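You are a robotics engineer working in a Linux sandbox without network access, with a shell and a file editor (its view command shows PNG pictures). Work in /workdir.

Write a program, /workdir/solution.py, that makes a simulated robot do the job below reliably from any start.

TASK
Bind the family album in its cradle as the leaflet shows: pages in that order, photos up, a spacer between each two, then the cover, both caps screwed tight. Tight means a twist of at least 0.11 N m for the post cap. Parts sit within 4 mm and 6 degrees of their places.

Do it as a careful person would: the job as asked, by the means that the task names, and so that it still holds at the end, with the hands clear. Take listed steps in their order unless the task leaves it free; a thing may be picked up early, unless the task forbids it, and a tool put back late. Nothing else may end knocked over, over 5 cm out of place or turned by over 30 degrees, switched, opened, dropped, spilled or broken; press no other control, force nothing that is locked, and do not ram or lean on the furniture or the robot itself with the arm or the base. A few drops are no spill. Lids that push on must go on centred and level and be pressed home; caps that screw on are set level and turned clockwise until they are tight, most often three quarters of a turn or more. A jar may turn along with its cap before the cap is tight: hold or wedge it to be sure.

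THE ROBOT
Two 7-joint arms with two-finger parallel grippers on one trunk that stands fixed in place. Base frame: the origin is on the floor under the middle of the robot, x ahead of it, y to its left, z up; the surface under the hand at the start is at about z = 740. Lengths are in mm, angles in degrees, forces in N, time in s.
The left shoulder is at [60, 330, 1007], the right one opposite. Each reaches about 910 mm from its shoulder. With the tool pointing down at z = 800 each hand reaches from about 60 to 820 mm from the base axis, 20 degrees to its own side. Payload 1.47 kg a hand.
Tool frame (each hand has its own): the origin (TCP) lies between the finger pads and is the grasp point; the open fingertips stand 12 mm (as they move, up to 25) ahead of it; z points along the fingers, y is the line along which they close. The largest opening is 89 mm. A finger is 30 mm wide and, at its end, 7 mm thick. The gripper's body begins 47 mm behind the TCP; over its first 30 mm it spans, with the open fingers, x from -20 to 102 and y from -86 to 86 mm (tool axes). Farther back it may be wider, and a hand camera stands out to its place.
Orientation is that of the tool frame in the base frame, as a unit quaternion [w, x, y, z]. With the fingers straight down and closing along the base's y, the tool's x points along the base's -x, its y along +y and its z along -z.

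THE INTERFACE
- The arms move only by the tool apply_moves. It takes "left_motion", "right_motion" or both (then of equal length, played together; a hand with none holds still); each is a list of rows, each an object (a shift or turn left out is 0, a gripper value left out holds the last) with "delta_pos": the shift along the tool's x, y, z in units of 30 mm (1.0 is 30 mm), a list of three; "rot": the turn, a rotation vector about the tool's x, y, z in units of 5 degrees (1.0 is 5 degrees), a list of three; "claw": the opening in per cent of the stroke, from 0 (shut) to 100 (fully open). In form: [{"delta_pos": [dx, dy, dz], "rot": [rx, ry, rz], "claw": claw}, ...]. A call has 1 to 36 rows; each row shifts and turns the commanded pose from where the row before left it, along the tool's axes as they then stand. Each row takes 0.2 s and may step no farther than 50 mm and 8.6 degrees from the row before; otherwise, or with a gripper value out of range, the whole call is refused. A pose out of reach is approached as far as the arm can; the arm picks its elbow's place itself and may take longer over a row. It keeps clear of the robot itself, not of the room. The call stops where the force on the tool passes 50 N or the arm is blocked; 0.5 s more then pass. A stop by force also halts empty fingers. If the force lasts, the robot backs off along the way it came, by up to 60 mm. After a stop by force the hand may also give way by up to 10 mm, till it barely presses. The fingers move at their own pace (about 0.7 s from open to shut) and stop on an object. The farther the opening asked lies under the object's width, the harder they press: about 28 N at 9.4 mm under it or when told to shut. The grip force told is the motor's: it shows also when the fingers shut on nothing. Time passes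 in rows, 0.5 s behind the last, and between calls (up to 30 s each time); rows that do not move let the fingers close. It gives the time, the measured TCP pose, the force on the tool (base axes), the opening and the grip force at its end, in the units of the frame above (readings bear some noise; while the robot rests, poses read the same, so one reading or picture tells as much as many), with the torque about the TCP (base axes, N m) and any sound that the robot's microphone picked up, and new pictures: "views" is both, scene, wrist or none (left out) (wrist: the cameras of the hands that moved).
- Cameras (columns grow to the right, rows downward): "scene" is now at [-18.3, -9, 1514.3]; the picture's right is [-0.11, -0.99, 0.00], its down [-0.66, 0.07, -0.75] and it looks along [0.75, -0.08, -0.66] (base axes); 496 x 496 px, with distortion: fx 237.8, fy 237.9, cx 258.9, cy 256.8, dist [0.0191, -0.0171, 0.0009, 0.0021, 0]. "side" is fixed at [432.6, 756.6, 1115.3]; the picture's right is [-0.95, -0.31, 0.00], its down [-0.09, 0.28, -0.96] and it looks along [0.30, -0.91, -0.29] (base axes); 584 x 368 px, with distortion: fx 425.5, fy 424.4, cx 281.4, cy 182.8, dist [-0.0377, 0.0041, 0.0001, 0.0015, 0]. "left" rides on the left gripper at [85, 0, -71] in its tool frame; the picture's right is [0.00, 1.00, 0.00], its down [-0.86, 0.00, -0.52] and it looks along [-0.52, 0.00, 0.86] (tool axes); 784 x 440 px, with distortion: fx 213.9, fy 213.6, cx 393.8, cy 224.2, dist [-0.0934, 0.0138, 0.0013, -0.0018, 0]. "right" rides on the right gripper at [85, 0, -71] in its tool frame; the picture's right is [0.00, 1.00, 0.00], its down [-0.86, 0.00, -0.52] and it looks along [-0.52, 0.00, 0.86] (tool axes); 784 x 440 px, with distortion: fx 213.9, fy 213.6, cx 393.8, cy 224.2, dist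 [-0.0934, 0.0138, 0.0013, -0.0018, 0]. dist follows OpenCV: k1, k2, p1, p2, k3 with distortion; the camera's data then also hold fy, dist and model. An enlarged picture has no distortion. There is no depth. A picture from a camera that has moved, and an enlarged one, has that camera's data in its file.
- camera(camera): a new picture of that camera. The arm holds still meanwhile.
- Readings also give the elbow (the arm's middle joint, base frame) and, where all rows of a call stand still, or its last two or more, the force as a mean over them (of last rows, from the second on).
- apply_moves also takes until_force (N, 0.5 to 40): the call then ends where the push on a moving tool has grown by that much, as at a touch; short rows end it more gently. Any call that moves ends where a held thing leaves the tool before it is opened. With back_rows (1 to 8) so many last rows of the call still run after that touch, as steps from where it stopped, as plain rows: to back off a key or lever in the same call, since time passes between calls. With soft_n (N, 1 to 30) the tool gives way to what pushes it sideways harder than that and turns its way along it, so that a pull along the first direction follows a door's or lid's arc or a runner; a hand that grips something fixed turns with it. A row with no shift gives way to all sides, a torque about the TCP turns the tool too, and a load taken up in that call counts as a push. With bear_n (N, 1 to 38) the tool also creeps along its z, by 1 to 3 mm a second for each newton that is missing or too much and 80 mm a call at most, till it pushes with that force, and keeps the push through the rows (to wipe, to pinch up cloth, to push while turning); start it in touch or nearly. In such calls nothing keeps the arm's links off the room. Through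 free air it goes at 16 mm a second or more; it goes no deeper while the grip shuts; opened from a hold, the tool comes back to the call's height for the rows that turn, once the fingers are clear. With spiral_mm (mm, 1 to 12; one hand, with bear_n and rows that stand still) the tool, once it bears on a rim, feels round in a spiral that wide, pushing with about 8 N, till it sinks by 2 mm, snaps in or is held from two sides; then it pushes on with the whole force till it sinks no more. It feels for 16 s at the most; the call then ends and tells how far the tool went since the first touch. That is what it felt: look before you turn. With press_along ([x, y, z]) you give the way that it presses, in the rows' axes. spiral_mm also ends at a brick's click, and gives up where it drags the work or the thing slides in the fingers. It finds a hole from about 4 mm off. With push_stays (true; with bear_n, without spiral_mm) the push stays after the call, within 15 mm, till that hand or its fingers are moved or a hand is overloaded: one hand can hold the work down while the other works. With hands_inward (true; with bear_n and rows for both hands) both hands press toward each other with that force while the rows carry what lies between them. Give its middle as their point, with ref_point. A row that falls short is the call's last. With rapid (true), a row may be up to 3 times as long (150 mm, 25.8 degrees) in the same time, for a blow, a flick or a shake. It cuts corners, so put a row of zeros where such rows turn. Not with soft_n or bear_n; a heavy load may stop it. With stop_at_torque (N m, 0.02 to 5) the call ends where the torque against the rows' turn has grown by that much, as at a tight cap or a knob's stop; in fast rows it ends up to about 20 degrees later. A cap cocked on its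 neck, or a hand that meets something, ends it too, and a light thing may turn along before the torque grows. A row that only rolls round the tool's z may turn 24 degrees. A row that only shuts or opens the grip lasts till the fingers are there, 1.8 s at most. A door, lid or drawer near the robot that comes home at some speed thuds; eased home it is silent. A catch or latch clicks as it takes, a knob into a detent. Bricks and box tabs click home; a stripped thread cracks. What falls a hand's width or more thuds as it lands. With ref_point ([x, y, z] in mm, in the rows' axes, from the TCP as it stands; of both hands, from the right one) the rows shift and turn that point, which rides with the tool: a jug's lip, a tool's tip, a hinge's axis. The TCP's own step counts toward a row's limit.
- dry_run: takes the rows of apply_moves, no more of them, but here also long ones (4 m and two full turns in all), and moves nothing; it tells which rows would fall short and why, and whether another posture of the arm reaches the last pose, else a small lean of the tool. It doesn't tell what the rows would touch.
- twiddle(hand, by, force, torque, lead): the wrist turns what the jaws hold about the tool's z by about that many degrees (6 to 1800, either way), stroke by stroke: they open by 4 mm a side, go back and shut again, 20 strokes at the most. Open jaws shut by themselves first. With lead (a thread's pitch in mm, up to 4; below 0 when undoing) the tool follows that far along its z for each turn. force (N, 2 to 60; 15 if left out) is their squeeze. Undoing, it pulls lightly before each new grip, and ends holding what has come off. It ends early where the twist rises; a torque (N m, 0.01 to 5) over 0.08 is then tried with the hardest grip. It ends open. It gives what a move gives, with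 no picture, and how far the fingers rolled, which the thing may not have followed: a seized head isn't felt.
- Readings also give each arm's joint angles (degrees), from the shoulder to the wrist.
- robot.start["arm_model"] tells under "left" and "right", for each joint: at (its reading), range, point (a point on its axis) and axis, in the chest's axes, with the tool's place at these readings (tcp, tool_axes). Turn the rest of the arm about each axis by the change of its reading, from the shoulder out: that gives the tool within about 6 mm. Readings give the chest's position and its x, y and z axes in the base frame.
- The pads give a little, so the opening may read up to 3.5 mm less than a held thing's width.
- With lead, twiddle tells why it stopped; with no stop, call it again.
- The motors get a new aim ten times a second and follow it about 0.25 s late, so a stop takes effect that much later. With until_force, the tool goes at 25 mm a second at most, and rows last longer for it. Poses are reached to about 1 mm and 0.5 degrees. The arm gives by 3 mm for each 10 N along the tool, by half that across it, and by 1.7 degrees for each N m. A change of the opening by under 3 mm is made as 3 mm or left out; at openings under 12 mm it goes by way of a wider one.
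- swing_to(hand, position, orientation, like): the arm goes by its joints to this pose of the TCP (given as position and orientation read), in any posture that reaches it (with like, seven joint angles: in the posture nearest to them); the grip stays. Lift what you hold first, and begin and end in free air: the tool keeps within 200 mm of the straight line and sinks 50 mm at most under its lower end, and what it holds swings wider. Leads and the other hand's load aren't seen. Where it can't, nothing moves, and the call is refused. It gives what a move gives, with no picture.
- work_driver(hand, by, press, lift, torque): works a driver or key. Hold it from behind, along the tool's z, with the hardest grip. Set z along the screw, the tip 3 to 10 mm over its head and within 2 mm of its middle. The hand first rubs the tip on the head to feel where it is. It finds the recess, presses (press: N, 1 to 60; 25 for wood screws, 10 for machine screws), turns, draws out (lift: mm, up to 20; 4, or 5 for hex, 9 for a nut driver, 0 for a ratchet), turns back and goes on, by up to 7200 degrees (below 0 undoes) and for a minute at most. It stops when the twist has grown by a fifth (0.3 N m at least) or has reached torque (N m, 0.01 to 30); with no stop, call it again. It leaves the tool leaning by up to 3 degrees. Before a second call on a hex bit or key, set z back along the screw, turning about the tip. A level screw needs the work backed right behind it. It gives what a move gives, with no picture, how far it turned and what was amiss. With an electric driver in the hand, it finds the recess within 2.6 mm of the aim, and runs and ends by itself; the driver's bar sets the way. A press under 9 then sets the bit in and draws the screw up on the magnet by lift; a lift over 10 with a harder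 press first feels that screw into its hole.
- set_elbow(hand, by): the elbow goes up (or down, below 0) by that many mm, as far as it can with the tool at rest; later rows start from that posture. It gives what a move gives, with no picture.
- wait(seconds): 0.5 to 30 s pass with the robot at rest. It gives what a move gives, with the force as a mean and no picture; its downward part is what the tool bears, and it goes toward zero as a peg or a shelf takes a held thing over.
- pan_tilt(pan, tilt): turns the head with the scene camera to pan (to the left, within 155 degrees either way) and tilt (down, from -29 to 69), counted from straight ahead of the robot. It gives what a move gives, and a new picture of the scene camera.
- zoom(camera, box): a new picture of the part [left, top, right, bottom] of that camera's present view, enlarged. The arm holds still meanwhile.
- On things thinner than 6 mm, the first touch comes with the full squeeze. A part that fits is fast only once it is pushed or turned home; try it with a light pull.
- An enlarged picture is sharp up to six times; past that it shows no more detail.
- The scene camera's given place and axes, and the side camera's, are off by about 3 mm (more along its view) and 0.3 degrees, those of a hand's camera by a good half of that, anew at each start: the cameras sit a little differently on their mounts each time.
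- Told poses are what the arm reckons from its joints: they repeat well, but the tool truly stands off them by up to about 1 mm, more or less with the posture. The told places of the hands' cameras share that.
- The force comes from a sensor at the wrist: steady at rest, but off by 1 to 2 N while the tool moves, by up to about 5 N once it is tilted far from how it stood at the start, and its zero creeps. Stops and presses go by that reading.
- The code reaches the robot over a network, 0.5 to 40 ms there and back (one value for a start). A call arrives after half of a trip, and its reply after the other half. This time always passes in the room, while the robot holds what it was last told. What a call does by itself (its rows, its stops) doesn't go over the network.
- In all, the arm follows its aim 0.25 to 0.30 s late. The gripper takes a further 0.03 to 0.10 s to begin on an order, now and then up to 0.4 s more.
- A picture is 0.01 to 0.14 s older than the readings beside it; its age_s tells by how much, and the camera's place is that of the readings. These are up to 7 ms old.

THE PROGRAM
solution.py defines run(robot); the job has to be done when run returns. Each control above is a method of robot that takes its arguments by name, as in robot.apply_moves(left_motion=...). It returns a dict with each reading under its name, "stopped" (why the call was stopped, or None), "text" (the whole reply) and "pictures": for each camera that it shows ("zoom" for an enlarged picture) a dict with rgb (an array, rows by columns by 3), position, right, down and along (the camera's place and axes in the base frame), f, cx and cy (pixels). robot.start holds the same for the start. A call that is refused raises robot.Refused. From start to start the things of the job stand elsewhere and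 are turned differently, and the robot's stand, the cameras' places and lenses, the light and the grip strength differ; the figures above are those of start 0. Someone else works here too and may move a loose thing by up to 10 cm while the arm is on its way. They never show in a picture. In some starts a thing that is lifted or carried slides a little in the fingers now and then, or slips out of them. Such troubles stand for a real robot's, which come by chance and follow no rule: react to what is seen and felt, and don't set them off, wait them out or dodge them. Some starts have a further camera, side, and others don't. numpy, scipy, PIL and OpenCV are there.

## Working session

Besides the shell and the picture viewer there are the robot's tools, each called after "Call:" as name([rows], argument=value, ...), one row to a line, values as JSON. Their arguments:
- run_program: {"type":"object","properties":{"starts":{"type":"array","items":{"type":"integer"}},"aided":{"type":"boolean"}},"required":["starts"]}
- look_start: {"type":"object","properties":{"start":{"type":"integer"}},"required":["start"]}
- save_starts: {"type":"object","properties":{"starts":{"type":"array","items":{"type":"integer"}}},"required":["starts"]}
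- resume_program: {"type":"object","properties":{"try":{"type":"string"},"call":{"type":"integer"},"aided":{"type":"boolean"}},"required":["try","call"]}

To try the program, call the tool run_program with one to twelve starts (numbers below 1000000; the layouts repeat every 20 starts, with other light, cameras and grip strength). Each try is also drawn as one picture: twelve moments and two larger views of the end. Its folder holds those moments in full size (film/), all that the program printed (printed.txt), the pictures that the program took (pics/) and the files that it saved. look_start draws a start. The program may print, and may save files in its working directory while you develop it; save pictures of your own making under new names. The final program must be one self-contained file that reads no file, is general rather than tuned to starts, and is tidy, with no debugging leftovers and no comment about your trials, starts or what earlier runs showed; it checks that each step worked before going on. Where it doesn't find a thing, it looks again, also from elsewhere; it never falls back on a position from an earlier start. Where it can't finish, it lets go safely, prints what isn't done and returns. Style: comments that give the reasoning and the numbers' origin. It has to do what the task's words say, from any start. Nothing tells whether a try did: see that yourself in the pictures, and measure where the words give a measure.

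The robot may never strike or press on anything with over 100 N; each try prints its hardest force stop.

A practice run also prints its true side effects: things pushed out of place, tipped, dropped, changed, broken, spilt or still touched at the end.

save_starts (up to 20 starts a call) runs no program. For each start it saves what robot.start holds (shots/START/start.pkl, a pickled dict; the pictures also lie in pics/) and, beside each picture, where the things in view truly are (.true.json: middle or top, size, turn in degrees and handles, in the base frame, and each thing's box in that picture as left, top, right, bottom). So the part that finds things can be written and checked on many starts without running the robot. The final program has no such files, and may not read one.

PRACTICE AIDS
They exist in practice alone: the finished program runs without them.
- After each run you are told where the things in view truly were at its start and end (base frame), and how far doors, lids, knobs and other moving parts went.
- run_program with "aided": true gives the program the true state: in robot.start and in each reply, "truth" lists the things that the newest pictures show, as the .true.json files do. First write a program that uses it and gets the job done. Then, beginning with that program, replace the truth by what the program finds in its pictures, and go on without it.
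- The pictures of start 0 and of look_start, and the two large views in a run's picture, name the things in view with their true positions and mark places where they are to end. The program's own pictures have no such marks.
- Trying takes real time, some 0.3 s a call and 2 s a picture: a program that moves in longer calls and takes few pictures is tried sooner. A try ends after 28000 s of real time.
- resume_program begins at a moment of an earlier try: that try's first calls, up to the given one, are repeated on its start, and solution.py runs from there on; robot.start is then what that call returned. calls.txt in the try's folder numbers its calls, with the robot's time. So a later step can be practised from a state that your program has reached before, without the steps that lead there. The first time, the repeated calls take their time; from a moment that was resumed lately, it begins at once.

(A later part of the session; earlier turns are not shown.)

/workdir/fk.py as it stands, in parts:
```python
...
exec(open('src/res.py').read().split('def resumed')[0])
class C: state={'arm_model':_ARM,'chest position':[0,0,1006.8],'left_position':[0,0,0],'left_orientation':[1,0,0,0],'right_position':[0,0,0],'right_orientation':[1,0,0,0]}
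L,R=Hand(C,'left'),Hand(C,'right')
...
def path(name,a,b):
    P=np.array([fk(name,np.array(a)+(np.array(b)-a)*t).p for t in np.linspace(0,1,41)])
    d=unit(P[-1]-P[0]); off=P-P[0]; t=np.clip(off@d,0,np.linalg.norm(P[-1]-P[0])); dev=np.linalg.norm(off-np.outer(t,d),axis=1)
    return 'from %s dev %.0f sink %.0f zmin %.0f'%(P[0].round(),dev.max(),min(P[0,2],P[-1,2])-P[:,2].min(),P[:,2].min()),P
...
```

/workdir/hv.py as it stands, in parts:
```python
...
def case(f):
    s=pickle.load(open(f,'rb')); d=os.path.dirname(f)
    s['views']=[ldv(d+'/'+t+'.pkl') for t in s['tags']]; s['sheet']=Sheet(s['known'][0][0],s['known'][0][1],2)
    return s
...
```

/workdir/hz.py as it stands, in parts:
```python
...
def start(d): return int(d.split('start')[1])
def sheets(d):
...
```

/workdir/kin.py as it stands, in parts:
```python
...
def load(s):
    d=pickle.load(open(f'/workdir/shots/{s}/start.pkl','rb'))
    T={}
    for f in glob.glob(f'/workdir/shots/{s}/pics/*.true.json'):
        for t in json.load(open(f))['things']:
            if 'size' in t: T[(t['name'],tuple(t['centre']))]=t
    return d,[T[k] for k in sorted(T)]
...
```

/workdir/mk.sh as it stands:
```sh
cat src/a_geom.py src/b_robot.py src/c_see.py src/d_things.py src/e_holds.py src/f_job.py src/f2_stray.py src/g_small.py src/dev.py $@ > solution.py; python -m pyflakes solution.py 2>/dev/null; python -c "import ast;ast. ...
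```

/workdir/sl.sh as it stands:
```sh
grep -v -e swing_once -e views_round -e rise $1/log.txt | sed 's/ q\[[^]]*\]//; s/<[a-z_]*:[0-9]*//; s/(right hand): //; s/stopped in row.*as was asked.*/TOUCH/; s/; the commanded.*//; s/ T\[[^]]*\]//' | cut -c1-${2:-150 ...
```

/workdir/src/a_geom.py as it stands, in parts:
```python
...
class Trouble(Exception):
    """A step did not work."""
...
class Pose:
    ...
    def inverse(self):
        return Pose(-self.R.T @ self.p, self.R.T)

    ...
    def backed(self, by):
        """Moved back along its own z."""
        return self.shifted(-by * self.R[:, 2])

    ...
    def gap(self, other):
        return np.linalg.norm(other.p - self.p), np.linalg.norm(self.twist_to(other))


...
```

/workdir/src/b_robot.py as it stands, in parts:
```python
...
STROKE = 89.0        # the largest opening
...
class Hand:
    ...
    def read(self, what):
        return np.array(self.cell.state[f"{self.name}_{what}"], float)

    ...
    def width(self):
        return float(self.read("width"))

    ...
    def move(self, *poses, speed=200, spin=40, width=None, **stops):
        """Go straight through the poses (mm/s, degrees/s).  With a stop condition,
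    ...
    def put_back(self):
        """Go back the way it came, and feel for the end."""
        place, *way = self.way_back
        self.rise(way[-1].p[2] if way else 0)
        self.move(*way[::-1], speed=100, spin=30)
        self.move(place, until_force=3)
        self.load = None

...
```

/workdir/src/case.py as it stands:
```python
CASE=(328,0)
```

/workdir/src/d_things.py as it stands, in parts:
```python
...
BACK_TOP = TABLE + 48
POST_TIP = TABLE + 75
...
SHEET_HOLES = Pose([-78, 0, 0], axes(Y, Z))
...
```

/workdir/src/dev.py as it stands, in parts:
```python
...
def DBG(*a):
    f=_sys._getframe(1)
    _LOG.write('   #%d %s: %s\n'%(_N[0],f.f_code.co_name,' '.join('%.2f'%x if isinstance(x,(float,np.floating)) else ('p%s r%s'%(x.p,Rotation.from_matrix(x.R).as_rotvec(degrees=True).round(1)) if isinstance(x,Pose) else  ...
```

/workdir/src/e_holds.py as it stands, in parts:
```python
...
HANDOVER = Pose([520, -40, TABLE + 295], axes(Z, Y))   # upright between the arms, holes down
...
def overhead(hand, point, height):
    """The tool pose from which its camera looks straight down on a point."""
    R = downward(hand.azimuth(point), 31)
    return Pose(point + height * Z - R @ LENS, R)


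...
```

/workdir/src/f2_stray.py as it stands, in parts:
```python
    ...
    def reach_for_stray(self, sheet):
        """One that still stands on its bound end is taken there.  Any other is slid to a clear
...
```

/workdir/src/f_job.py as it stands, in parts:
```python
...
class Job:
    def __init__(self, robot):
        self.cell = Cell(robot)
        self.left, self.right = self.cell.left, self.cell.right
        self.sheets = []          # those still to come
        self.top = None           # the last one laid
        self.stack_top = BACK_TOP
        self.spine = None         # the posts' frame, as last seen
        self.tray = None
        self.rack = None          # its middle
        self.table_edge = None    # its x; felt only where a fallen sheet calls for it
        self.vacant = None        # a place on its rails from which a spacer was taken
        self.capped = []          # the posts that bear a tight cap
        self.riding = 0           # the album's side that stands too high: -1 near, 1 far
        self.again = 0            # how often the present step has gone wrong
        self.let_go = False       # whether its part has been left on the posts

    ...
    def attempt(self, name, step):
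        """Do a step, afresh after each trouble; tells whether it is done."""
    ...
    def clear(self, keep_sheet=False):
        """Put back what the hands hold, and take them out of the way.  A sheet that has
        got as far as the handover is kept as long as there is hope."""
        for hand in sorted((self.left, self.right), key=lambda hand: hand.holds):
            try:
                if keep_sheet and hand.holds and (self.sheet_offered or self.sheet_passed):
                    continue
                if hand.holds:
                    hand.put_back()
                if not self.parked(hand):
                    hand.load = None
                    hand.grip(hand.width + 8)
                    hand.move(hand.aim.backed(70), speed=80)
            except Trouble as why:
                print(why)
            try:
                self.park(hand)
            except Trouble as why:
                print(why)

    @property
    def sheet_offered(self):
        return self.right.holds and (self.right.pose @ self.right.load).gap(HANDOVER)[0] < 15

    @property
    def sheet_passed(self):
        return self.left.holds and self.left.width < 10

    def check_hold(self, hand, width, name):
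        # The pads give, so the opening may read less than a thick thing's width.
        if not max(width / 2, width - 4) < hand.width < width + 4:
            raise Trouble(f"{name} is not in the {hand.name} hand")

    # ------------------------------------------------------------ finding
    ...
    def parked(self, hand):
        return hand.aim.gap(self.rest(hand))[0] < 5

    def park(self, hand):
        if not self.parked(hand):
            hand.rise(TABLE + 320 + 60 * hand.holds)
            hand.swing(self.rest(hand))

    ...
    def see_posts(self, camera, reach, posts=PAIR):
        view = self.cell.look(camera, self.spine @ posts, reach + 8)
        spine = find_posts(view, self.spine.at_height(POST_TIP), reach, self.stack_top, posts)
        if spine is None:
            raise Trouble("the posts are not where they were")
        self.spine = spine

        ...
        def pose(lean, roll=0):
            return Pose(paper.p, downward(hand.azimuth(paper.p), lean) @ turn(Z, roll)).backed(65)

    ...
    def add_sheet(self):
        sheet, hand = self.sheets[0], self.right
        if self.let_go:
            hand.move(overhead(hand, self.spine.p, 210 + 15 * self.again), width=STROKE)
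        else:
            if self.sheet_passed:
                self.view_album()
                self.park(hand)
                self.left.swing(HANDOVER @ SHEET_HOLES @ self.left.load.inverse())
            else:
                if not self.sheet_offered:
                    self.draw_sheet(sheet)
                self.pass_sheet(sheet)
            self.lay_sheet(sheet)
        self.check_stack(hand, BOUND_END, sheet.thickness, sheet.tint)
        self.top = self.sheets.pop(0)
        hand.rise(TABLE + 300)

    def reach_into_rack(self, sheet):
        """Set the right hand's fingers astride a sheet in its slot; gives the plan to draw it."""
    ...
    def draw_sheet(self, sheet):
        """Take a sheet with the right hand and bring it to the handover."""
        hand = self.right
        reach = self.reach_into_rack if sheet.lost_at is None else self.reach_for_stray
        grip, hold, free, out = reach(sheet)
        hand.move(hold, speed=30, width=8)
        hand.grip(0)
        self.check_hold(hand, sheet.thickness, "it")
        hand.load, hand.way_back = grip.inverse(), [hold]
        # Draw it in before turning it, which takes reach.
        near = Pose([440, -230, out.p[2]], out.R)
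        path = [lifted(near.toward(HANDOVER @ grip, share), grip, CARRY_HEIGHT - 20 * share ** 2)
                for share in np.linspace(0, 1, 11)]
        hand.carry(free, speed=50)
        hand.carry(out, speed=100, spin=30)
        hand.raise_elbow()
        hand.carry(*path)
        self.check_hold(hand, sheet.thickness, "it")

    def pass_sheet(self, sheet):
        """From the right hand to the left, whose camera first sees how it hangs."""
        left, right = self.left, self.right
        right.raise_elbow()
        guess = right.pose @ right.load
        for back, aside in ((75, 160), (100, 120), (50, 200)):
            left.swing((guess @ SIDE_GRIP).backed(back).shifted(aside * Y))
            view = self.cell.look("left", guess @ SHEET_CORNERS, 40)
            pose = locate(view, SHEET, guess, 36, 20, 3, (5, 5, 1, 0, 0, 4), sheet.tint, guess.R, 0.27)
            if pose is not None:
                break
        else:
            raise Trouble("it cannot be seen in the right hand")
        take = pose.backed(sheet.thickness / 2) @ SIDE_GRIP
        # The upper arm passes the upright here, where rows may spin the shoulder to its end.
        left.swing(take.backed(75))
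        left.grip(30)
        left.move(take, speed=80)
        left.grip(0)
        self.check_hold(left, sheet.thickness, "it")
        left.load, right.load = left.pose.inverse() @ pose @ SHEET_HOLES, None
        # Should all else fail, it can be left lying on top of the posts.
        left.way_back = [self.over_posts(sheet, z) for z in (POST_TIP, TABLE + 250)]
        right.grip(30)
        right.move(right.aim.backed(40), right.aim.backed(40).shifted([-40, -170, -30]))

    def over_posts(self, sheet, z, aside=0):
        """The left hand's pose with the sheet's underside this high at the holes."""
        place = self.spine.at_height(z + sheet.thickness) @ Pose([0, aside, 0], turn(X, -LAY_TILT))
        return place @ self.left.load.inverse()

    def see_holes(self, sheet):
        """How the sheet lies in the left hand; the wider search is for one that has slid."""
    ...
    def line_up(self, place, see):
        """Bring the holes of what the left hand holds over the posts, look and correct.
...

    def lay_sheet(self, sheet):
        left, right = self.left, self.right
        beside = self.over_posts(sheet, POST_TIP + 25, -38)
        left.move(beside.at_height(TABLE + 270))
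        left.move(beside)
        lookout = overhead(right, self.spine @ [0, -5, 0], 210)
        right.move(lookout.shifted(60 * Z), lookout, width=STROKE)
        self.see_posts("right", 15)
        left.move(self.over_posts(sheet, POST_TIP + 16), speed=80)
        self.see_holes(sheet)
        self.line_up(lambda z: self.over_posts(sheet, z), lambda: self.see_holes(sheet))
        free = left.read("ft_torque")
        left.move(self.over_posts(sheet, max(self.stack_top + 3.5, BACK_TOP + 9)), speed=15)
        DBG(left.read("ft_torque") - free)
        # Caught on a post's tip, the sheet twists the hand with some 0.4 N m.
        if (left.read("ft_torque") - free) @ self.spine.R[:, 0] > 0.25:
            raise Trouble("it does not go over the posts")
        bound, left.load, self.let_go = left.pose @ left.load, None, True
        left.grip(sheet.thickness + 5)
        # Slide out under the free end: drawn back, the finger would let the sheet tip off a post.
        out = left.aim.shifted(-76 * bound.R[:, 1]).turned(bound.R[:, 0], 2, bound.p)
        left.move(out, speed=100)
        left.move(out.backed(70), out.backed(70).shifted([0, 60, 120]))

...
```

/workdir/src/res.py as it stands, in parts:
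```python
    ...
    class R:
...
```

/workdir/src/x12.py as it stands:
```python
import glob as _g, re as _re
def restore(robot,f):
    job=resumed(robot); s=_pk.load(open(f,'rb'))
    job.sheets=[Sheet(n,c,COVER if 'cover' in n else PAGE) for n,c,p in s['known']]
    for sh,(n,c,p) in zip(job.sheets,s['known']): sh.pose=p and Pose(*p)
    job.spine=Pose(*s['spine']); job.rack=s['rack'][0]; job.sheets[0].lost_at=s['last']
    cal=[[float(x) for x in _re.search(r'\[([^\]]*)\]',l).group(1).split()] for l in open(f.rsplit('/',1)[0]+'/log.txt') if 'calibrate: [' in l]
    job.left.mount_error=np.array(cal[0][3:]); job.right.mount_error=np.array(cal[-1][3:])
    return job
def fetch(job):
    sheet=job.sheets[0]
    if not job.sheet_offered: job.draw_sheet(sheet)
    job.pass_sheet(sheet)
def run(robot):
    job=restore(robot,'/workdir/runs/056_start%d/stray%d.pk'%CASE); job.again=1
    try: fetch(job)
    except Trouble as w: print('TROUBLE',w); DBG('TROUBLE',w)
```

```bash
cd /workdir && cp -r src bak/src_063 && python - <<'E'
import re
p='src/f_job.py'; s=open(p).read()
def rep(a,b):
    global s
    assert s.count(a)==1,(s.count(a),a)
    s=s.replace(a,b)
rep('''        self.top = None           # the last one laid
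''','''        self.bearer = None        # the hand that has the next one
        self.top = None           # the last one laid
''')
rep('''        self.vacant = None        # a place on its rails from which a spacer was taken
''','')
rep('''        self.tray = None
''','''        self.tray = None
        self.vacant = None        # a place on its rails from which a spacer was taken
''')
rep('''        for hand in sorted((self.left, self.right), key=lambda hand: hand.holds):
            try:
                if keep_sheet and hand.holds and (self.sheet_offered or self.sheet_passed):
                    continue
                if hand.holds:
                    hand.put_back()
                if not self.parked(hand):
                    hand.load = None
                    hand.grip(hand.width + 8)
                    hand.move(hand.aim.backed(70), speed=80)
            except Trouble as why:
                print(why)
            try:
                self.park(hand)
            except Trouble as why:
                print(why)

    @property
    def sheet_offered(self):
        return self.right.holds and (self.right.pose @ self.right.load).gap(HANDOVER)[0] < 15

    @property
    def sheet_passed(self):
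        return self.left.holds and self.left.width < 10

    def check_hold(self, hand, width, name):
        # The pads give, so the opening may read less than a thick thing's width.
        if not max(width / 2, width - 4) < hand.width < width + 4:
            raise Trouble(f"{name} is not in the {hand.name} hand")
''','''        self.note_loss()
        for hand in sorted((self.left, self.right), key=lambda hand: hand.holds):
            if keep_sheet and hand.holds and (self.sheet_offered or self.sheet_passed):
                continue
            for action in (self.unload, self.park):
                try:
                    action(hand)
                except Trouble as why:
                    print(why)
                self.note_loss()

    def unload(self, hand):
        if hand.holds:
            hand.put_back()
        hand.load = None
        if not self.parked(hand):
            hand.grip(hand.width + 8)
            hand.move(hand.aim.backed(70), speed=80)

    def note_loss(self):
        """A sheet that has left its hand short of the posts is sought where that happened.
        Over its slot it may have fallen back; over the posts, onto them."""
        if self.bearer is None or self.bearer.holds:
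            return
        sheet, spot, self.bearer = self.sheets[0], self.bearer.pose @ (90 * Z), None
        if sheet.pose is not None and np.linalg.norm(spot - sheet.pose.p) > 150:
            sheet.pose = None
        sheet.lost_at = spot
        self.let_go = np.linalg.norm(spot - self.spine @ [0, -50, 0]) < 70

    @property
    def sheet_offered(self):
        return self.right.holds and (self.right.pose @ self.right.load).gap(HANDOVER)[0] < 15

    @property
    def sheet_passed(self):
        return self.bearer is self.left and self.left.holds

    def check_hold(self, hand, width):
        # The pads give, so the opening may read less than a thick thing's width.
        if not max(width / 2, width - 4) < hand.width < min(width + 4, 1.7 * width):
            raise Trouble(f"it is not in the {hand.name} hand")
''')
rep('''        if self.let_go:
            hand.move(overhead(hand, self.spine.p, 210 + 15 * self.again), width=STROKE)
        else:
''','''        if self.let_go:
            # If the second look fails too, it counts as fallen.
            self.let_go, sheet.pose, sheet.lost_at = False, None, self.spine @ [0, -70, 0]
            hand.move(overhead(hand, self.spine.p, 210 + 15 * self.again), width=STROKE)
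        else:
''')
rep('''        reach = self.reach_into_rack if sheet.lost_at is None else self.reach_for_stray
        grip, hold, free, out = reach(sheet)
        hand.move(hold, speed=30, width=8)
        hand.grip(0)
        self.check_hold(hand, sheet.thickness, "it")
        hand.load, hand.way_back = grip.inverse(), [hold]
''','''        if sheet.lost_at is None and self.again > 4:
            sheet.lost_at = self.rack
        astray = sheet.pose is None and sheet.lost_at is not None
        grip, hold, free, out = self.reach_for_stray(sheet) if astray else self.reach_into_rack(sheet)
        hand.move(hold, speed=30, width=8)
        hand.grip(0)
        self.check_hold(hand, sheet.thickness)
        self.bearer, hand.load, hand.way_back = hand, grip.inverse(), [hold]
''')
rep('''        left.load, right.load = left.pose.inverse() @ pose @ SHEET_HOLES, None
''','''        self.bearer, left.load, right.load = left, left.pose.inverse() @ pose @ SHEET_HOLES, None
''')
rep('''    def lay_sheet(self, sheet):
        left, right = self.left, self.right
''','''    def thread(self, sheet, most_torque):
        """Lower the holes over the posts; if they catch, lift the sheet off again."""
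        hand = self.left
        self.see_posts("right", 15)
        hand.move(self.over_posts(sheet, POST_TIP + 16), speed=80)
        self.see_holes(sheet)
        self.line_up(lambda z: self.over_posts(sheet, z), lambda: self.see_holes(sheet))
        free = hand.read("ft_torque")
        hand.move(self.over_posts(sheet, max(self.stack_top + 3.5, BACK_TOP + 9)), speed=15)
        DBG(hand.read("ft_torque") - free)
        caught = (hand.read("ft_torque") - free) @ self.spine.R[:, 0] > most_torque
        if caught:
            hand.move(*[self.over_posts(sheet, POST_TIP + 25, aside) for aside in (0, -38)], speed=40)
        return not caught

    def lay_sheet(self, sheet):
        left, right = self.left, self.right
''')
rep('''        self.see_posts("right", 15)
        left.move(self.over_posts(sheet, POST_TIP + 16), speed=80)
        self.see_holes(sheet)
        self.line_up(lambda z: self.over_posts(sheet, z), lambda: self.see_holes(sheet))
        free = left.read("ft_torque")
        left.move(self.over_posts(sheet, max(self.stack_top + 3.5, BACK_TOP + 9)), speed=15)
        DBG(left.read("ft_torque") - free)
        # Caught on a post's tip, the sheet twists the hand with some 0.4 N m.
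        if (left.read("ft_torque") - free) @ self.spine.R[:, 0] > 0.25:
            raise Trouble("it does not go over the posts")
        bound, left.load, self.let_go = left.pose @ left.load, None, True
''','''        # Caught on a post's tip, the sheet twists the hand with some 0.4 N m; holes that
        # merely rub on the posts give up to 0.3.
        if not any(self.thread(sheet, most_torque) for most_torque in (0.25, 0.3, 0.35)):
            raise Trouble("it does not go over the posts")
        bound = left.pose @ left.load
        self.bearer, left.load, self.let_go = None, None, True
''')
s=s.replace(', "it")',')')
open(p,'w').write(s)
for p in ('src/f2_stray.py','src/g_small.py'):
    s=open(p).read(); s=s.replace(', "it")',')'); open(p,'w').write(s)
E
grep -n 'check_hold' src/f_job.py src/f2_stray.py src/g_small.py; grep -h 'draw_sheet\|pass_sheet' runs/057_*/log.txt runs/055_*/log.txt | grep -o ' w[0-9.]* g[12][0-9]' | cut -d' ' -f2 | sort | uniq -c
```

```text
src/f_job.py:79:    def check_hold(self, hand, width):
src/f_job.py:312:        self.check_hold(hand, sheet.thickness)
src/f_job.py:322:        self.check_hold(hand, sheet.thickness)
src/f_job.py:343:        self.check_hold(left, sheet.thickness)
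src/f2_stray.py:88:        self.check_hold(hand, sheet.thickness)
src/g_small.py:66:        self.check_hold(hand, width)
src/g_small.py:71:        self.check_hold(hand, width)
src/g_small.py:143:            self.check_hold(hand, SPACER_WIDTH)
src/g_small.py:335:            self.check_hold(hand, CAP_WIDTH)
     12 w0.0
     93 w1.9
    197 w2.0
     28 w2.1
     29 w2.7
     27 w2.8
     22 w2.9
      1 w3.1
      1 w3.2grep: runs/057_*/log.txt: No such file or directory
```

```bash
cd /workdir && grep -H 'does not lie' runs/*/printed.txt | sort | uniq -c; cat runs/0[3-5]*/printed.txt | grep -v '^The album is bound' | sed 's/\[[^]]*\]//g; s/[0-9]\+/N/g' | cut -c1-110 | sort | uniq -c | sort -rn | head -40
```

```text
      8 runs/029_start3/printed.txt:page 1: it does not lie on the posts
     43 page N: it is not where it was seen
     23 the cover: swing_to was refused: it found no way there; nothing moved
     19 spacer N: it has moved
     13 page N: the right hand did not get to : stopped in row N (right hand): the held thing left the tool; the comma
     13 page N: it is not in the right hand
     12 the left hand did not get to : N mm and N degrees short
     12 calls N
     10 swing_to was refused: it found no way there; nothing moved
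     10 it is not where it was seen
      9 swung   
      9 spacer N: it cannot be seen in the hand
      8 the right hand did not get to : DROPPED N at N.N
      8 spacer N: it cannot be found
      8 reading the leaflet and finding the album: the album has moved
      8 DROPPED N at N.N 
      7 the far cap: its post is not where it was seen
      7 the far cap: it has slid in the fingers
      7 sN , -N.N, )] , -N.N, )]  
      7 page N: swing_to was refused: it found no way there; nothing moved
      6 the far cap: the fingers met something beside it
      6 in N   
      5 moved   
      5 in place   
      4 the near cap: it is not in the left hand
      4 the cover: the right hand did not get to : stopped in row N (right hand): the held thing left the tool; the co
      4 start   
      3 the near cap: the left hand did not get to : N mm and N degrees short
      3 the near cap: it is not where it was
      3 the far cap: the left hand did not get to : stopped in row N (left hand): the held thing left the tool; the co
      3 the far cap: it is not in the left hand
      3 page N: the fingers met something beside it
      3 page N cannot be seen
      3 Traceback (most recent call last):
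      3 Not done: the far cap; the near cap; the last check of the album's place
      3 Not done: the cover; squaring the album in its cradle; the far cap; the near cap; the last check of the album'
      3 Not done: page N; the cover; squaring the album in its cradle; the far cap; the near cap; the last check of th
      3 Not done: page N; spacer N; page N; spacer N; page N; spacer N; page N; the cover; squaring the album in its c
      3   File "solution.py", line N, in run
      3   File "<frozen runpy>", line N, in _run_module_as_main
      3   File "<frozen runpy>", line N, in _run_code
```

```bash
cd /workdir && python - <<'E'
p='src/f_job.py'; s=open(p).read()
def rep(a,b):
    global s
    assert s.count(a)==1,(s.count(a),a)
    s=s.replace(a,b)
rep('''        if self.bearer is None or self.bearer.holds:
            return
        sheet, spot, self.bearer = self.sheets[0], self.bearer.pose @ (90 * Z), None
        if sheet.pose is not None and np.linalg.norm(spot - sheet.pose.p) > 150:
            sheet.pose = None
        sheet.lost_at = spot
        self.let_go = np.linalg.norm(spot - self.spine @ [0, -50, 0]) < 70
''','''        hand = self.bearer
        if hand is None or hand.holds:
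            return
        sheet, self.bearer = self.sheets[0], None
        sheet.lost_at = hand.pose @ (90 * Z)
        if sheet.pose is not None and np.linalg.norm(sheet.lost_at - sheet.pose.p) > 150:
            sheet.pose = None
        self.let_go = hand is self.left and sheet.lost_at[2] < POST_TIP + 40
''')
open(p,'w').write(s)
p='src/x12.py'; s=open(p).read()
rep("job.sheets[0].lost_at=s['last']","job.sheets[0].lost_at=s['last']; job.sheets[0].pose=None")
rep('''    try: fetch(job)
    except Trouble as w: print('TROUBLE',w); DBG('TROUBLE',w)
''','''    print('done',job.attempt('sheet',lambda: fetch(job)))
''')
open(p,'w').write(s)
E
cat > cs.sh <<'E'
echo "CASE=($1,$2)" > src/case.py; sh mk.sh src/res.py src/case.py src/x12.py
E
sh cs.sh 321 0; sed -n 1,30p src/x11.py
```

```text
def plan_drops(job):
    for k in range(5): DROPS[k]=job.rng.uniform(0.0,0.9) if job.rng.random()<0.4 else 1+job.rng.uniform(0.0,0.45)
def run(robot):
    job=Job(robot); hand=job.right
    job.attempt('ready',job.get_ready)
    job.seek('rack',job.see_rack)
    rack=Pose(np.mean([s.pose.p for s in job.sheets],0),turn(Z,heading(job.sheets[0].pose.R[:,1])-90)).at_height(TABLE)
    for k in range(5):
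        sheet=job.sheets[0]; why=''; known=[(s.name,s.colour,None if s.pose is None else (s.pose.p,s.pose.R)) for s in job.sheets]
        for job.again in range(2):
            try: job.draw_sheet(sheet)
            except Trouble as w: why=str(w)
            last=hand.pose.p; job.clear()
            if 'DROPPED' in why or 'left the tool' in why: break
        else:
            DBG('SKIP',k,why); job.sheets.pop(0); continue
        region=[[x,y,TABLE+60] for x in (rack.p[0]-260,rack.p[0]+160) for y in (rack.p[1]-200,rack.p[1]+380)]
        job.cell.turn_head(rack.p+[0,90,60])
        tag('s%d'%k); views=[job.cell.look('scene',region,30)]
        for off in ((-130,190,0),(-130,-120,0),(110,-120,0)):
            hand.move(overhead(hand,rack@off,385),width=STROKE)
            tag('s%d'%k); views.append(job.cell.look('right',region,30))
        _pk.dump(dict(known=known,rack=(rack.p,rack.R),spine=(job.spine.p,job.spine.R),last=last,why=why,tags=[v.tag for v in views],truth=job.cell.state.get('truth'),call=_C[0]),open('stray%d.pk'%k,'wb'))
        job.park(hand); job.sheets.pop(0)
```

Call:
resume_program(try="056_start321", call=56)

```text
start 321: the program ran to its end; ended at 154 s after 46 calls; force stops 0; side effects: album page pink is still touched; picture: runs/064_start321/film.png
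truly, at the start (base frame, mm): album page middle [492.0, -317.0, 840.0], turned -5.0 degrees; spacer strip middle [559.0, 284.0, 756.0], turned -94.0 degrees; album page middle [576.0, -324.0, 840.0], turned -5.0 degrees; spacer strip middle [555.0, 229.0, 756.0], turned -94.0 degrees; album page middle [451.0, -313.0, 840.0], turned -5.0 degrees; spacer strip middle [551.0, 174.0, 756.0], turned -94.0 degrees; album page middle [536.0, -321.0, 840.0], turned -5.0 degrees; album cover middle [612.0, -327.0, 840.0], turned 174.0 degrees; post cap middle [468.0, 271.0, 750.0], turned 86.0 degrees; post cap middle [463.0, 201.0, 750.0], turned 86.0 degrees; album back middle [560.0, -30.0, 800.0], turned -90.0 degrees; binding cradle middle [560.0, -30.0, 765.0], turned -90.0 degrees; binding tray middle [533.0, 231.0, 747.0], turned -94.0 degrees; page rack middle [529.0, -320.0, 758.0], turned -95.0 degrees; album leaflet middle [857.0, 75.0, 873.0], turned -84.0 degrees
truly, at the end (base frame, mm): album page middle [520.0, -39.0, 1034.0], turned -35.0 degrees; spacer strip middle [559.0, 284.0, 756.0], turned -94.0 degrees; album page middle [576.0, -324.0, 840.0], turned -5.0 degrees; spacer strip middle [555.0, 229.0, 756.0], turned -94.0 degrees; album page middle [451.0, -313.0, 840.0], turned -5.0 degrees; spacer strip middle [551.0, 174.0, 756.0], turned -94.0 degrees; album page middle [536.0, -321.0, 840.0], turned -5.0 degrees; album cover middle [612.0, -327.0, 840.0], turned -2.0 degrees; post cap middle [468.0, 271.0, 750.0], turned 86.0 degrees; post cap middle [463.0, 201.0, 750.0], turned 86.0 degrees; album back middle [560.0, -30.0, 800.0], turned -90.0 degrees; binding cradle middle [560.0, -30.0, 765.0], turned -90.0 degrees; page rack middle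 [529.0, -320.0, 758.0], turned -95.0 degrees; binding tray middle [533.0, 231.0, 747.0], turned -94.0 degrees
done True
```

```bash
cd /workdir && sh sl.sh runs/064_start321 160 | head -60
```

```text
   #6 see_stray: 6 0.29 p[ 491.79 -330.03  841.25] r[ 4.4 94.4 -3.9] tilt 85.50
   #6 right_way_round: 0.65 0.04 0.41 0.94
   #6 see_stray: p[ 491.79 -330.03  841.25] r[ -3.9 -85.4  -4.3] [ 0.08 -0.01  1.  ] [-0.99  0.09  0.08]
   #6 stand_up: 4.50 3 p[103. -25.   0.] r[-69.3 -69.3  69.3]
23 t120 r stand_up:1363 p[502.2, -356.3, 1003.7] F[0.0, 0.1, 0.3] w12.5 g0   
24 t123 r stand_up:1364 p[497.5, -355.9, 944.6] F[0.0, 0.1, 0.6] w12.5 g0   
25 t124 r stand_up:1366 p[497.6, -355.9, 944.3] F[-0.1, 0.2, 0.3] w2.0 g24   
26 t125 r stand_up:1368 p[482.6, -354.2, 945.1] F[0.0, 0.3, -0.2] w2.0 g25   
27 t126 r stand_up:1369 p[482.8, -354.2, 945.3] F[0.1, 0.1, 0.1] w9.9 g0   
28 t128 r stand_up:1373 p[482.4, -354.6, 934.1] F[0.3, 0.2, 0.2] w9.9 g0   
29 t129 r draw_sheet:1137 p[482.6, -354.5, 934.0] F[0.1, 0.2, 0.3] w8.0 g0   
30 t130 r draw_sheet:1138 p[482.6, -354.5, 934.0] F[0.1, 0.2, 0.3] w2.0 g24   
31 t132 r carry:268 p[482.9, -354.9, 978.6] F[-0.1, 0.1, -0.4] w2.0 g24   
32 t134 r carry:268 p[482.4, -355.1, 1147.6] F[-0.1, 0.3, -0.2] w2.0 g24   
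33 t135 r raise_elbow:262 p[482.5, -355.1, 1147.7] F[-0.1, 0.3, -0.2] w2.0 g24   
34 t140 r carry:268 p[495.3, -39.5, 1127.6] F[-0.3, 0.3, 0.0] w2.0 g24   
35 t141 r raise_elbow:262 p[495.3, -39.8, 1127.5] F[-0.2, 0.1, -0.3] w2.0 g24   
   #7 locate: pass_sheet 0.74 0.94 p[ 520.53  -40.26 1033.22] r[-69.1 -69.2 -68.9] moved p[-2.18  0.6  -0.8 ] r[ 0. -0.  0.]
39 t148 l pass_sheet:1167 p[393.0, -42.5, 1057.9] F[1.5, -1.6, 0.7] w29.5 g0   
40 t150 l pass_sheet:1168 p[466.8, -41.7, 1074.0] F[1.5, -1.6, 0.8] w29.5 g0   
41 t151 l pass_sheet:1169 p[467.0, -41.0, 1073.0] F[1.4, 0.3, 1.1] w2.0 g24   
42 t152 r pass_sheet:1174 p[495.3, -40.5, 1127.1] F[-0.2, 0.1, 0.1] w30.0 g0   
43 t154 r pass_sheet:1175 p[454.5, -210.4, 1137.4] F[-0.2, -0.1, -0.1] w30.0 g0   
```

```bash
cd /workdir && cat ht.py | head -50; cat hv.py | head -40
```

```text
exec(open('hv.py').read().split("if __name__")[0]); exec(open('hunt.py').read())
import time
MODE=int(sys.argv[1]); PAR=[float(x) for x in sys.argv[2:]]
def one(f):
    s=case(f); t0=time.time()
    mid=Pose(*s['rack']).p+[-40,60,100]
    sc,p=hunt(s['views'],hued(s["sheet"].colour),mid,[240,330,100])
    if f in G:
        g=Pose(*G[f]); err=np.linalg.norm((p@OUT)[:,None]-g@OUT,axis=2).min(1).max(); tilt=np.degrees(np.arccos(abs(g.R[2,2])))
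    else: err=tilt=-1
    return f,sc,(p.p,p.R),err,tilt,time.time()-t0
R=pmap(one,sorted(glob.glob('runs/056*/stray*.pk'))); pickle.dump(R,open('ht.pk','wb'))
for f,sc,p,err,tilt,t in R:
    if not 0<=err<10: print(f[14:17],f[-4],'%.2f err %.0f tilt %.0f'%(sc,err,tilt),p[0].round(),end='; ')
print('\n',sum(0<=r[3]<10 for r in R),len(G),'time %.1f'%np.mean([r[-1] for r in R]),'scores ok',np.round(sorted(r[1] for r in R if 0<=r[3]<10),2))
exec(open('hz.py').read())
G=pickle.load(open('gt.pk','rb'))
def case(f):
    s=pickle.load(open(f,'rb')); d=os.path.dirname(f)
    s['views']=[ldv(d+'/'+t+'.pkl') for t in s['tags']]; s['sheet']=Sheet(s['known'][0][0],s['known'][0][1],2)
    return s
if __name__=='__main__':
  for f,p in G.items():
    s=case(f); p=Pose(*p); rack=Pose(*s['rack']); q=rack.inverse()@p; sp=Pose(*s['spine'])
    C=p@OUT
    print(f[14:17],f[-4],'in rack frame',q.p.round(),'tilt %.0f'%np.degrees(np.arccos(abs(p.R[2,2]))),'normal',q.R[:,2].round(2),'long',q.R[:,0].round(2),'z %.0f..%.0f'%(C[:,2].min(),C[:,2].max()),'dx album %.0f'%(p.p[0]-sp.p[0]), s['why'][-14:])
```

```bash
cd /workdir && python hv.py 2>&1 | cut -c1-150
```

```text
320 1 in rack frame [-224.  260.    9.] tilt 0 normal [-0. -0. -1.] long [-0.3   0.95  0.  ] z 748..749 dx album -211 PPED 1 at 1.15
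320 2 in rack frame [  -8. -141.   22.] tilt 11 normal [ 0.01 -0.19  0.98] long [-0.91  0.42  0.08] z 743..780 dx album -53 PPED 2 at 0.79
320 3 in rack frame [ 60. 169.  43.] tilt 16 normal [ 0.04 -0.27  0.96] long [0.61 0.77 0.19] z 753..813 dx album 58 PPED 3 at 0.59
321 0 in rack frame [-36. -11. 101.] tilt 86 normal [-1.   -0.01  0.07] long [ 0.07 -0.    1.  ] z 751..931 dx album -67 PPED 0 at 0.32
321 1 in rack frame [ 76. -19. 100.] tilt 82 normal [-0.99 -0.01  0.14] long [ 0.14 -0.    0.99] z 750..929 dx album 44 PPED 1 at 0.75
321 2 in rack frame [-58.  35. 116.] tilt 71 normal [-0.94 -0.01  0.33] long [0.33 0.01 0.94] z 770..941 dx album -85 PPED 2 at 1.05
321 3 in rack frame [-62. 168.  34.] tilt 27 normal [-0.3  -0.34  0.89] long [-0.84  0.54 -0.07] z 739..810 dx album -74 PPED 3 at 1.24
322 0 in rack frame [ 22. 182.  35.] tilt 21 normal [ 0.04 -0.36  0.93] long [0.03 0.93 0.36] z 740..810 dx album 9 PPED 0 at 1.13
322 1 in rack frame [ 73.  -3. 125.] tilt 74 normal [-0.96 -0.01  0.28] long [0.28 0.01 0.96] z 778..951 dx album 27 PPED 1 at 0.28
322 2 in rack frame [-27. -24.  90.] tilt 64 normal [-0.9  -0.    0.45] long [-0.45 -0.   -0.9 ] z 750..911 dx album -75 PPED 2 at 1.02
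322 3 in rack frame [-25.  -3.  82.] tilt 49 normal [-0.76 -0.01 -0.65] long [-0.65  0.    0.76] z 754..891 dx album -69 PPED 3 at 0.73
323 0 in rack frame [-24.  -8. 122.] tilt 72 normal [-0.95 -0.    0.31] long [-0.31  0.   -0.95] z 777..948 dx album -39 PPED 0 at 0.07
323 1 in rack frame [-166. -200.    4.] tilt 1 normal [ 0.01 -0.02 -1.  ] long [ 0.07 -1.    0.02] z 742..747 dx album -212 PPED 1 at 1.35
323 2 in rack frame [ -55. -112.   92.] tilt 61 normal [-0.88 -0.02  0.48] long [ 0.48 -0.14  0.87] z 745..918 dx album -88 PPED 2 at 1.06
324 0 in rack frame [-52. -11. 100.] tilt 86 normal [-1.    0.01 -0.06] long [ 0.06 -0.01 -1.  ] z 750..930 dx album -64 PPED 0 at 0.30
324 1 in rack frame [-168.  236.    4.] tilt 1 normal [ 0.01  0.01 -1.  ] long [ 0.45 -0.9  -0.01] z 743..746 dx album -213 PPED 1 at 1.08
324 3 in rack frame [37. 76. 77.] tilt 49 normal [-0.72  0.22  0.66] long [-0.    0.95 -0.32] z 744..889 dx album 12 PPED 3 at 0.72
325 0 in rack frame [-71. -11. 121.] tilt 70 normal [-0.94 -0.02 -0.35] long [-0.35 -0.    0.94] z 776..945 dx album -97 PPED 0 at 0.51
325 1 in rack frame [ 10. -22. 122.] tilt 73 normal [-0.96 -0.01 -0.29] long [ 0.29  0.   -0.96] z 776..949 dx album -16 PPED 1 at 0.26
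325 4 in rack frame [ -18. -261.   -0.] tilt 1 normal [ 0.   -0.01 -1.  ] long [ 0.34  0.94 -0.01] z 739..741 dx album -44 PPED 4 at 0.54
328 0 in rack frame [-186.  -25.    2.] tilt 1 normal [0.01 0.01 1.  ] long [ 0.11 -0.99  0.01] z 741..744 dx album -205 PPED 0 at 1.32
328 2 in rack frame [-41.  -8. 108.] tilt 57 normal [-0.84 -0.01  0.55] long [ 0.55 -0.    0.84] z 772..923 dx album -80 PPED 2 at 0.07
330 0 in rack frame [-76.  -1. 125.] tilt 69 normal [-0.94  0.02 -0.35] long [ 0.35 -0.01 -0.94] z 780..949 dx album -103 PPED 0 at 0.56
330 3 in rack frame [ 41.  -1. 117.] tilt 60 normal [-0.87  0.01  0.5 ] long [ 0.5  -0.01  0.87] z 778..935 dx album 8 PPED 3 at 0.17
332 0 in rack frame [-110.   20.   92.] tilt 74 normal [-0.96  0.01  0.27] long [0.27 0.   0.96] z 745..919 dx album -100 PPED 0 at 1.39
332 1 in rack frame [-66. 125.  59.] tilt 58 normal [-0.12  0.84  0.53] long [-0.99 -0.14 -0.  ] z 744..854 dx album -19 PPED 1 at 1.38
332 3 in rack frame [-88.  -3.  98.] tilt 76 normal [-0.97 -0.02 -0.25] long [ 0.25  0.   -0.97] z 751..925 dx album -88 PPED 3 at 1.09
332 4 in rack frame [ 69.   4. 104.] tilt 88 normal [-1.   -0.01 -0.03] long [-0.03 -0.    1.  ] z 754..934 dx album 60 PPED 4 at 0.16
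339 0 in rack frame [ -6.  -8. 123.] tilt 72 normal [-0.95  0.05  0.31] long [ 0.32 -0.    0.95] z 776..949 dx album -20 PPED 0 at 0.28
339 1 in rack frame [-60.  92. 106.] tilt 88 normal [-0.99 -0.14 -0.04] long [ 0.08 -0.75  0.66] z 738..954 dx album -94 PPED 1 at 1.14
339 2 in rack frame [-199.  -28.   -3.] tilt 1 normal [ 0.01 -0.02 -1.  ] long [ 0.02  1.   -0.02] z 734..739 dx album -205 PPED 2 at 1.18
339 4 in rack frame [ 41. -32.  78.] tilt 44 normal [-0.69  0.01 -0.72] long [-0.02 -1.    0.01] z 773..864 dx album 30 PPED 4 at 0.79
```

```bash
cd /workdir && sed -n 54,59p runs/056_start321/calls.txt | cut -c1-150; head -3 runs/064_start321/calls.txt | cut -c1-150
```

```text
54 78.6 s zoom
55 80.4 s apply_moves
56 80.4 s zoom
57 81.2 s apply_moves
58 82.9 s swing_to
59 85.5 s swing_to
1 0.8 s apply_moves
2 3.6 s swing_to
3 4.4 s apply_moves
```

```bash
cd /workdir && python - <<'E'
import glob,pickle,os
T={}
for f in sorted(glob.glob('runs/056*/stray*.pk')):
    s=pickle.load(open(f,'rb')); st=pickle.load(open(os.path.dirname(f)+'/'+s['tags'][-1]+'.pkl','rb'))['state']
    T[(int(f[14:17]),int(f[-4]))]=[*st['right_position'],st['time']]
    print(f[14:17],f[-4],s['call'],end='; ')
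open('src/case.py','w').write('CASES=%r\n'%T)
p='src/x12.py'; s=open(p).read()
s=s.replace("def run(robot):\n","def run(robot):\n    CASE=min(CASES,key=lambda c: np.abs(np.array(CASES[c])-[*robot.start['right_position'],robot.start['time']]).sum()); print(CASE)\n")
open(p,'w').write(s)
E
echo 'sh mk.sh src/res.py src/case.py src/x12.py' > cs.sh; sh cs.sh
```

```text
320 0 58; 320 1 84; 320 2 108; 320 3 132; 320 4 158; 321 0 56; 321 1 80; 321 2 106; 321 3 132; 322 0 58; 322 1 82; 322 2 108; 322 3 132; 323 0 56; 323 1 82; 323 2 108; 323 4 157; 324 0 56; 324 1 82; 324 3 124; 324 4 150; 325 0 56; 325 1 80; 325 4 141; 328 0 58; 328 1 84; 328 2 108; 330 0 56; 330 1 82; 330 3 125; 332 0 58; 332 1 84; 332 3 132; 332 4 156; 339 0 56; 339 1 82; 339 2 108; 339 4 148; 
```

Call:
resume_program(try="056_start323", call=56)

```text
start 323: the program ran to its end; ended at 158 s after 50 calls; force stops 0; side effects: album page pink is still touched; picture: runs/065_start323/film.png
truly, at the start (base frame, mm): album page middle [493.0, -164.0, 840.0], turned -10.0 degrees; spacer strip middle [572.0, 435.0, 756.0], turned -90.0 degrees; album page middle [576.0, -178.0, 840.0], turned -10.0 degrees; spacer strip middle [572.0, 380.0, 756.0], turned -90.0 degrees; album page middle [452.0, -156.0, 840.0], turned -10.0 degrees; spacer strip middle [572.0, 325.0, 756.0], turned -90.0 degrees; album page middle [536.0, -171.0, 840.0], turned -10.0 degrees; album cover middle [611.0, -184.0, 840.0], turned 169.0 degrees; post cap middle [482.0, 415.0, 750.0], turned 90.0 degrees; post cap middle [482.0, 345.0, 750.0], turned 90.0 degrees; album back middle [560.0, 120.0, 800.0], turned -90.0 degrees; binding cradle middle [560.0, 120.0, 765.0], turned -90.0 degrees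; binding tray middle [550.0, 380.0, 747.0], turned -90.0 degrees; page rack middle [529.0, -170.0, 758.0], turned -100.0 degrees
truly, at the end (base frame, mm): album page middle [517.0, -39.0, 1031.0], turned -7.0 degrees; spacer strip middle [572.0, 435.0, 756.0], turned -90.0 degrees; album page middle [576.0, -178.0, 840.0], turned -10.0 degrees; spacer strip middle [572.0, 380.0, 756.0], turned -90.0 degrees; album page middle [452.0, -156.0, 840.0], turned -10.0 degrees; spacer strip middle [572.0, 325.0, 756.0], turned -90.0 degrees; album page middle [537.0, -163.0, 840.0], turned -10.0 degrees; album cover middle [611.0, -184.0, 840.0], turned 0.0 degrees; post cap middle [482.0, 415.0, 750.0], turned 90.0 degrees; post cap middle [482.0, 345.0, 750.0], turned 90.0 degrees; album back middle [560.0, 120.0, 800.0], turned -90.0 degrees; page rack middle [529.0, -170.0, 758.0], turned -100.0 degrees; binding cradle middle [560.0, 120.0, 765.0], turned -90.0 degrees
(323, 0)
done True
```

Call:
resume_program(try="056_start325", call=56)

```text
start 325: the program ran to its end; ended at 155 s after 47 calls; force stops 0; side effects: album page pink is still touched; picture: runs/066_start325/film.png
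truly, at the start (base frame, mm): album page middle [546.0, -373.0, 840.0], turned 1.0 degrees; spacer strip middle [602.0, 232.0, 756.0], turned -93.0 degrees; album page middle [630.0, -371.0, 840.0], turned 1.0 degrees; spacer strip middle [599.0, 177.0, 756.0], turned -93.0 degrees; album page middle [504.0, -374.0, 840.0], turned 1.0 degrees; spacer strip middle [597.0, 123.0, 756.0], turned -93.0 degrees; album page middle [589.0, -372.0, 840.0], turned 1.0 degrees; album cover middle [665.0, -370.0, 840.0], turned -179.0 degrees; post cap middle [498.0, 205.0, 750.0], turned 91.0 degrees; post cap middle [505.0, 135.0, 750.0], turned -169.0 degrees; album back middle [610.0, -80.0, 800.0], turned -90.0 degrees; page rack middle [582.0, -372.0, 758.0], turned -89.0 degrees; binding cradle middle [610.0, -80.0, 765.0], turned -90.0 degrees; binding tray middle [577.0, 178.0, 747.0], turned -93.0 degrees
truly, at the end (base frame, mm): album page middle [518.0, -38.0, 1030.0], turned -4.0 degrees; spacer strip middle [602.0, 232.0, 756.0], turned -93.0 degrees; album page middle [630.0, -371.0, 840.0], turned 1.0 degrees; spacer strip middle [599.0, 177.0, 756.0], turned -93.0 degrees; album page middle [489.0, -374.0, 840.0], turned -179.0 degrees; spacer strip middle [597.0, 123.0, 756.0], turned -93.0 degrees; album page middle [589.0, -372.0, 840.0], turned 1.0 degrees; album cover middle [665.0, -370.0, 840.0], turned 6.0 degrees; post cap middle [498.0, 205.0, 750.0], turned 91.0 degrees; post cap middle [505.0, 135.0, 750.0], turned -169.0 degrees; album back middle [610.0, -80.0, 800.0], turned -90.0 degrees; binding cradle middle [610.0, -80.0, 765.0], turned -90.0 degrees; binding tray middle [577.0, 178.0, 747.0], turned -93.0 degrees; page rack middle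 [582.0, -372.0, 758.0], turned -89.0 degrees
(325, 0)
done True
```

Call:
resume_program(try="056_start332", call=58)

```text
start 332: the program ran to its end; ended at 338 s after 165 calls; force stops 0; side effects: album page pink on the floor; picture: runs/067_start332/film.png
truly, at the start (base frame, mm): album page middle [510.0, -208.0, 840.0], turned -20.0 degrees; spacer strip middle [571.0, 371.0, 756.0], turned -106.0 degrees; album page middle [589.0, -237.0, 840.0], turned -20.0 degrees; spacer strip middle [556.0, 318.0, 756.0], turned -106.0 degrees; album page middle [471.0, -193.0, 840.0], turned -20.0 degrees; spacer strip middle [541.0, 265.0, 756.0], turned -106.0 degrees; album page middle [551.0, -223.0, 840.0], turned -20.0 degrees; album cover middle [622.0, -249.0, 840.0], turned 159.0 degrees; post cap middle [461.0, 358.0, 750.0], turned 148.0 degrees; post cap middle [460.0, 308.0, 750.0], turned 74.0 degrees; album back middle [560.0, 70.0, 800.0], turned -90.0 degrees; binding cradle middle [560.0, 70.0, 765.0], turned -90.0 degrees; page rack middle [544.0, -220.0, 758.0], turned -110.0 degrees; binding tray middle [535.0, 324.0, 747.0], turned -106.0 degrees
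truly, at the end (base frame, mm): album page middle [307.0, -163.0, 2.0], turned 31.0 degrees; spacer strip middle [571.0, 371.0, 756.0], turned -106.0 degrees; album page middle [589.0, -237.0, 840.0], turned -20.0 degrees; spacer strip middle [556.0, 318.0, 756.0], turned -106.0 degrees; album page middle [472.0, -189.0, 840.0], turned -20.0 degrees; spacer strip middle [541.0, 265.0, 756.0], turned -106.0 degrees; album page middle [551.0, -223.0, 840.0], turned -20.0 degrees; album cover middle [622.0, -249.0, 840.0], turned -13.0 degrees; post cap middle [461.0, 358.0, 750.0], turned 148.0 degrees; post cap middle [460.0, 308.0, 750.0], turned 74.0 degrees; binding tray middle [535.0, 324.0, 747.0], turned -106.0 degrees
(332, 0)
sheet: min() iterable argument is empty
sheet: it has fallen and cannot be seen
sheet: it has fallen and cannot be seen
sheet: it has fallen and cannot be seen
sheet: it has fallen and cannot be seen
sheet: it has fallen and cannot be seen
sheet: it has fallen and cannot be seen
sheet: it has fallen and cannot be seen
done False
```

Call:
resume_program(try="056_start322", call=58)

```text
start 322: the program ran to its end; ended at 461 s after 226 calls; force stops 0; side effects: none; picture: runs/068_start322/film.png
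truly, at the start (base frame, mm): album page middle [430.0, -271.0, 840.0], turned -9.0 degrees; spacer strip middle [522.0, 335.0, 756.0], turned -90.0 degrees; album page middle [513.0, -285.0, 840.0], turned -9.0 degrees; spacer strip middle [522.0, 280.0, 756.0], turned -90.0 degrees; album page middle [389.0, -264.0, 840.0], turned -9.0 degrees; spacer strip middle [522.0, 225.0, 756.0], turned -90.0 degrees; album page middle [473.0, -279.0, 840.0], turned -9.0 degrees; album cover middle [548.0, -291.0, 840.0], turned 170.0 degrees; post cap middle [432.0, 315.0, 750.0], turned 90.0 degrees; post cap middle [432.0, 245.0, 750.0], turned 90.0 degrees; album back middle [510.0, 20.0, 800.0], turned -90.0 degrees; binding cradle middle [510.0, 20.0, 765.0], turned -90.0 degrees; page rack middle [466.0, -277.0, 758.0], turned -99.0 degrees; album leaflet middle [790.0, 53.0, 873.0], turned -106.0 degrees; binding tray middle [500.0, 280.0, 747.0], turned -90.0 degrees
truly, at the end (base frame, mm): album page middle [518.0, -102.0, 778.0], turned 78.0 degrees; spacer strip middle [522.0, 335.0, 756.0], turned -90.0 degrees; album page middle [513.0, -285.0, 840.0], turned -9.0 degrees; spacer strip middle [522.0, 280.0, 756.0], turned -90.0 degrees; album page middle [389.0, -264.0, 840.0], turned -9.0 degrees; spacer strip middle [522.0, 225.0, 756.0], turned -90.0 degrees; album page middle [473.0, -279.0, 840.0], turned -9.0 degrees; album cover middle [548.0, -291.0, 840.0], turned -5.0 degrees; post cap middle [432.0, 315.0, 750.0], turned 90.0 degrees; post cap middle [432.0, 245.0, 750.0], turned 90.0 degrees; page rack middle [466.0, -277.0, 758.0], turned -99.0 degrees; binding tray middle [500.0, 280.0, 747.0], turned -90.0 degrees
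(322, 0)
sheet: the right hand did not get to [ 229. -322.  756.]: 25 mm and 0 degrees short
sheet: the right hand did not get to [ 229. -322.  756.]: 25 mm and 0 degrees short
sheet: the right hand did not get to [ 229. -322.  756.]: 25 mm and 0 degrees short
sheet: the right hand did not get to [ 229. -322.  756.]: 25 mm and 0 degrees short
sheet: the right hand did not get to [ 229. -322.  756.]: 25 mm and 0 degrees short
sheet: the right hand did not get to [ 229. -322.  756.]: 25 mm and 0 degrees short
sheet: the right hand did not get to [ 229. -322.  756.]: 25 mm and 0 degrees short
sheet: the right hand did not get to [ 229. -322.  756.]: 25 mm and 0 degrees short
done False
```

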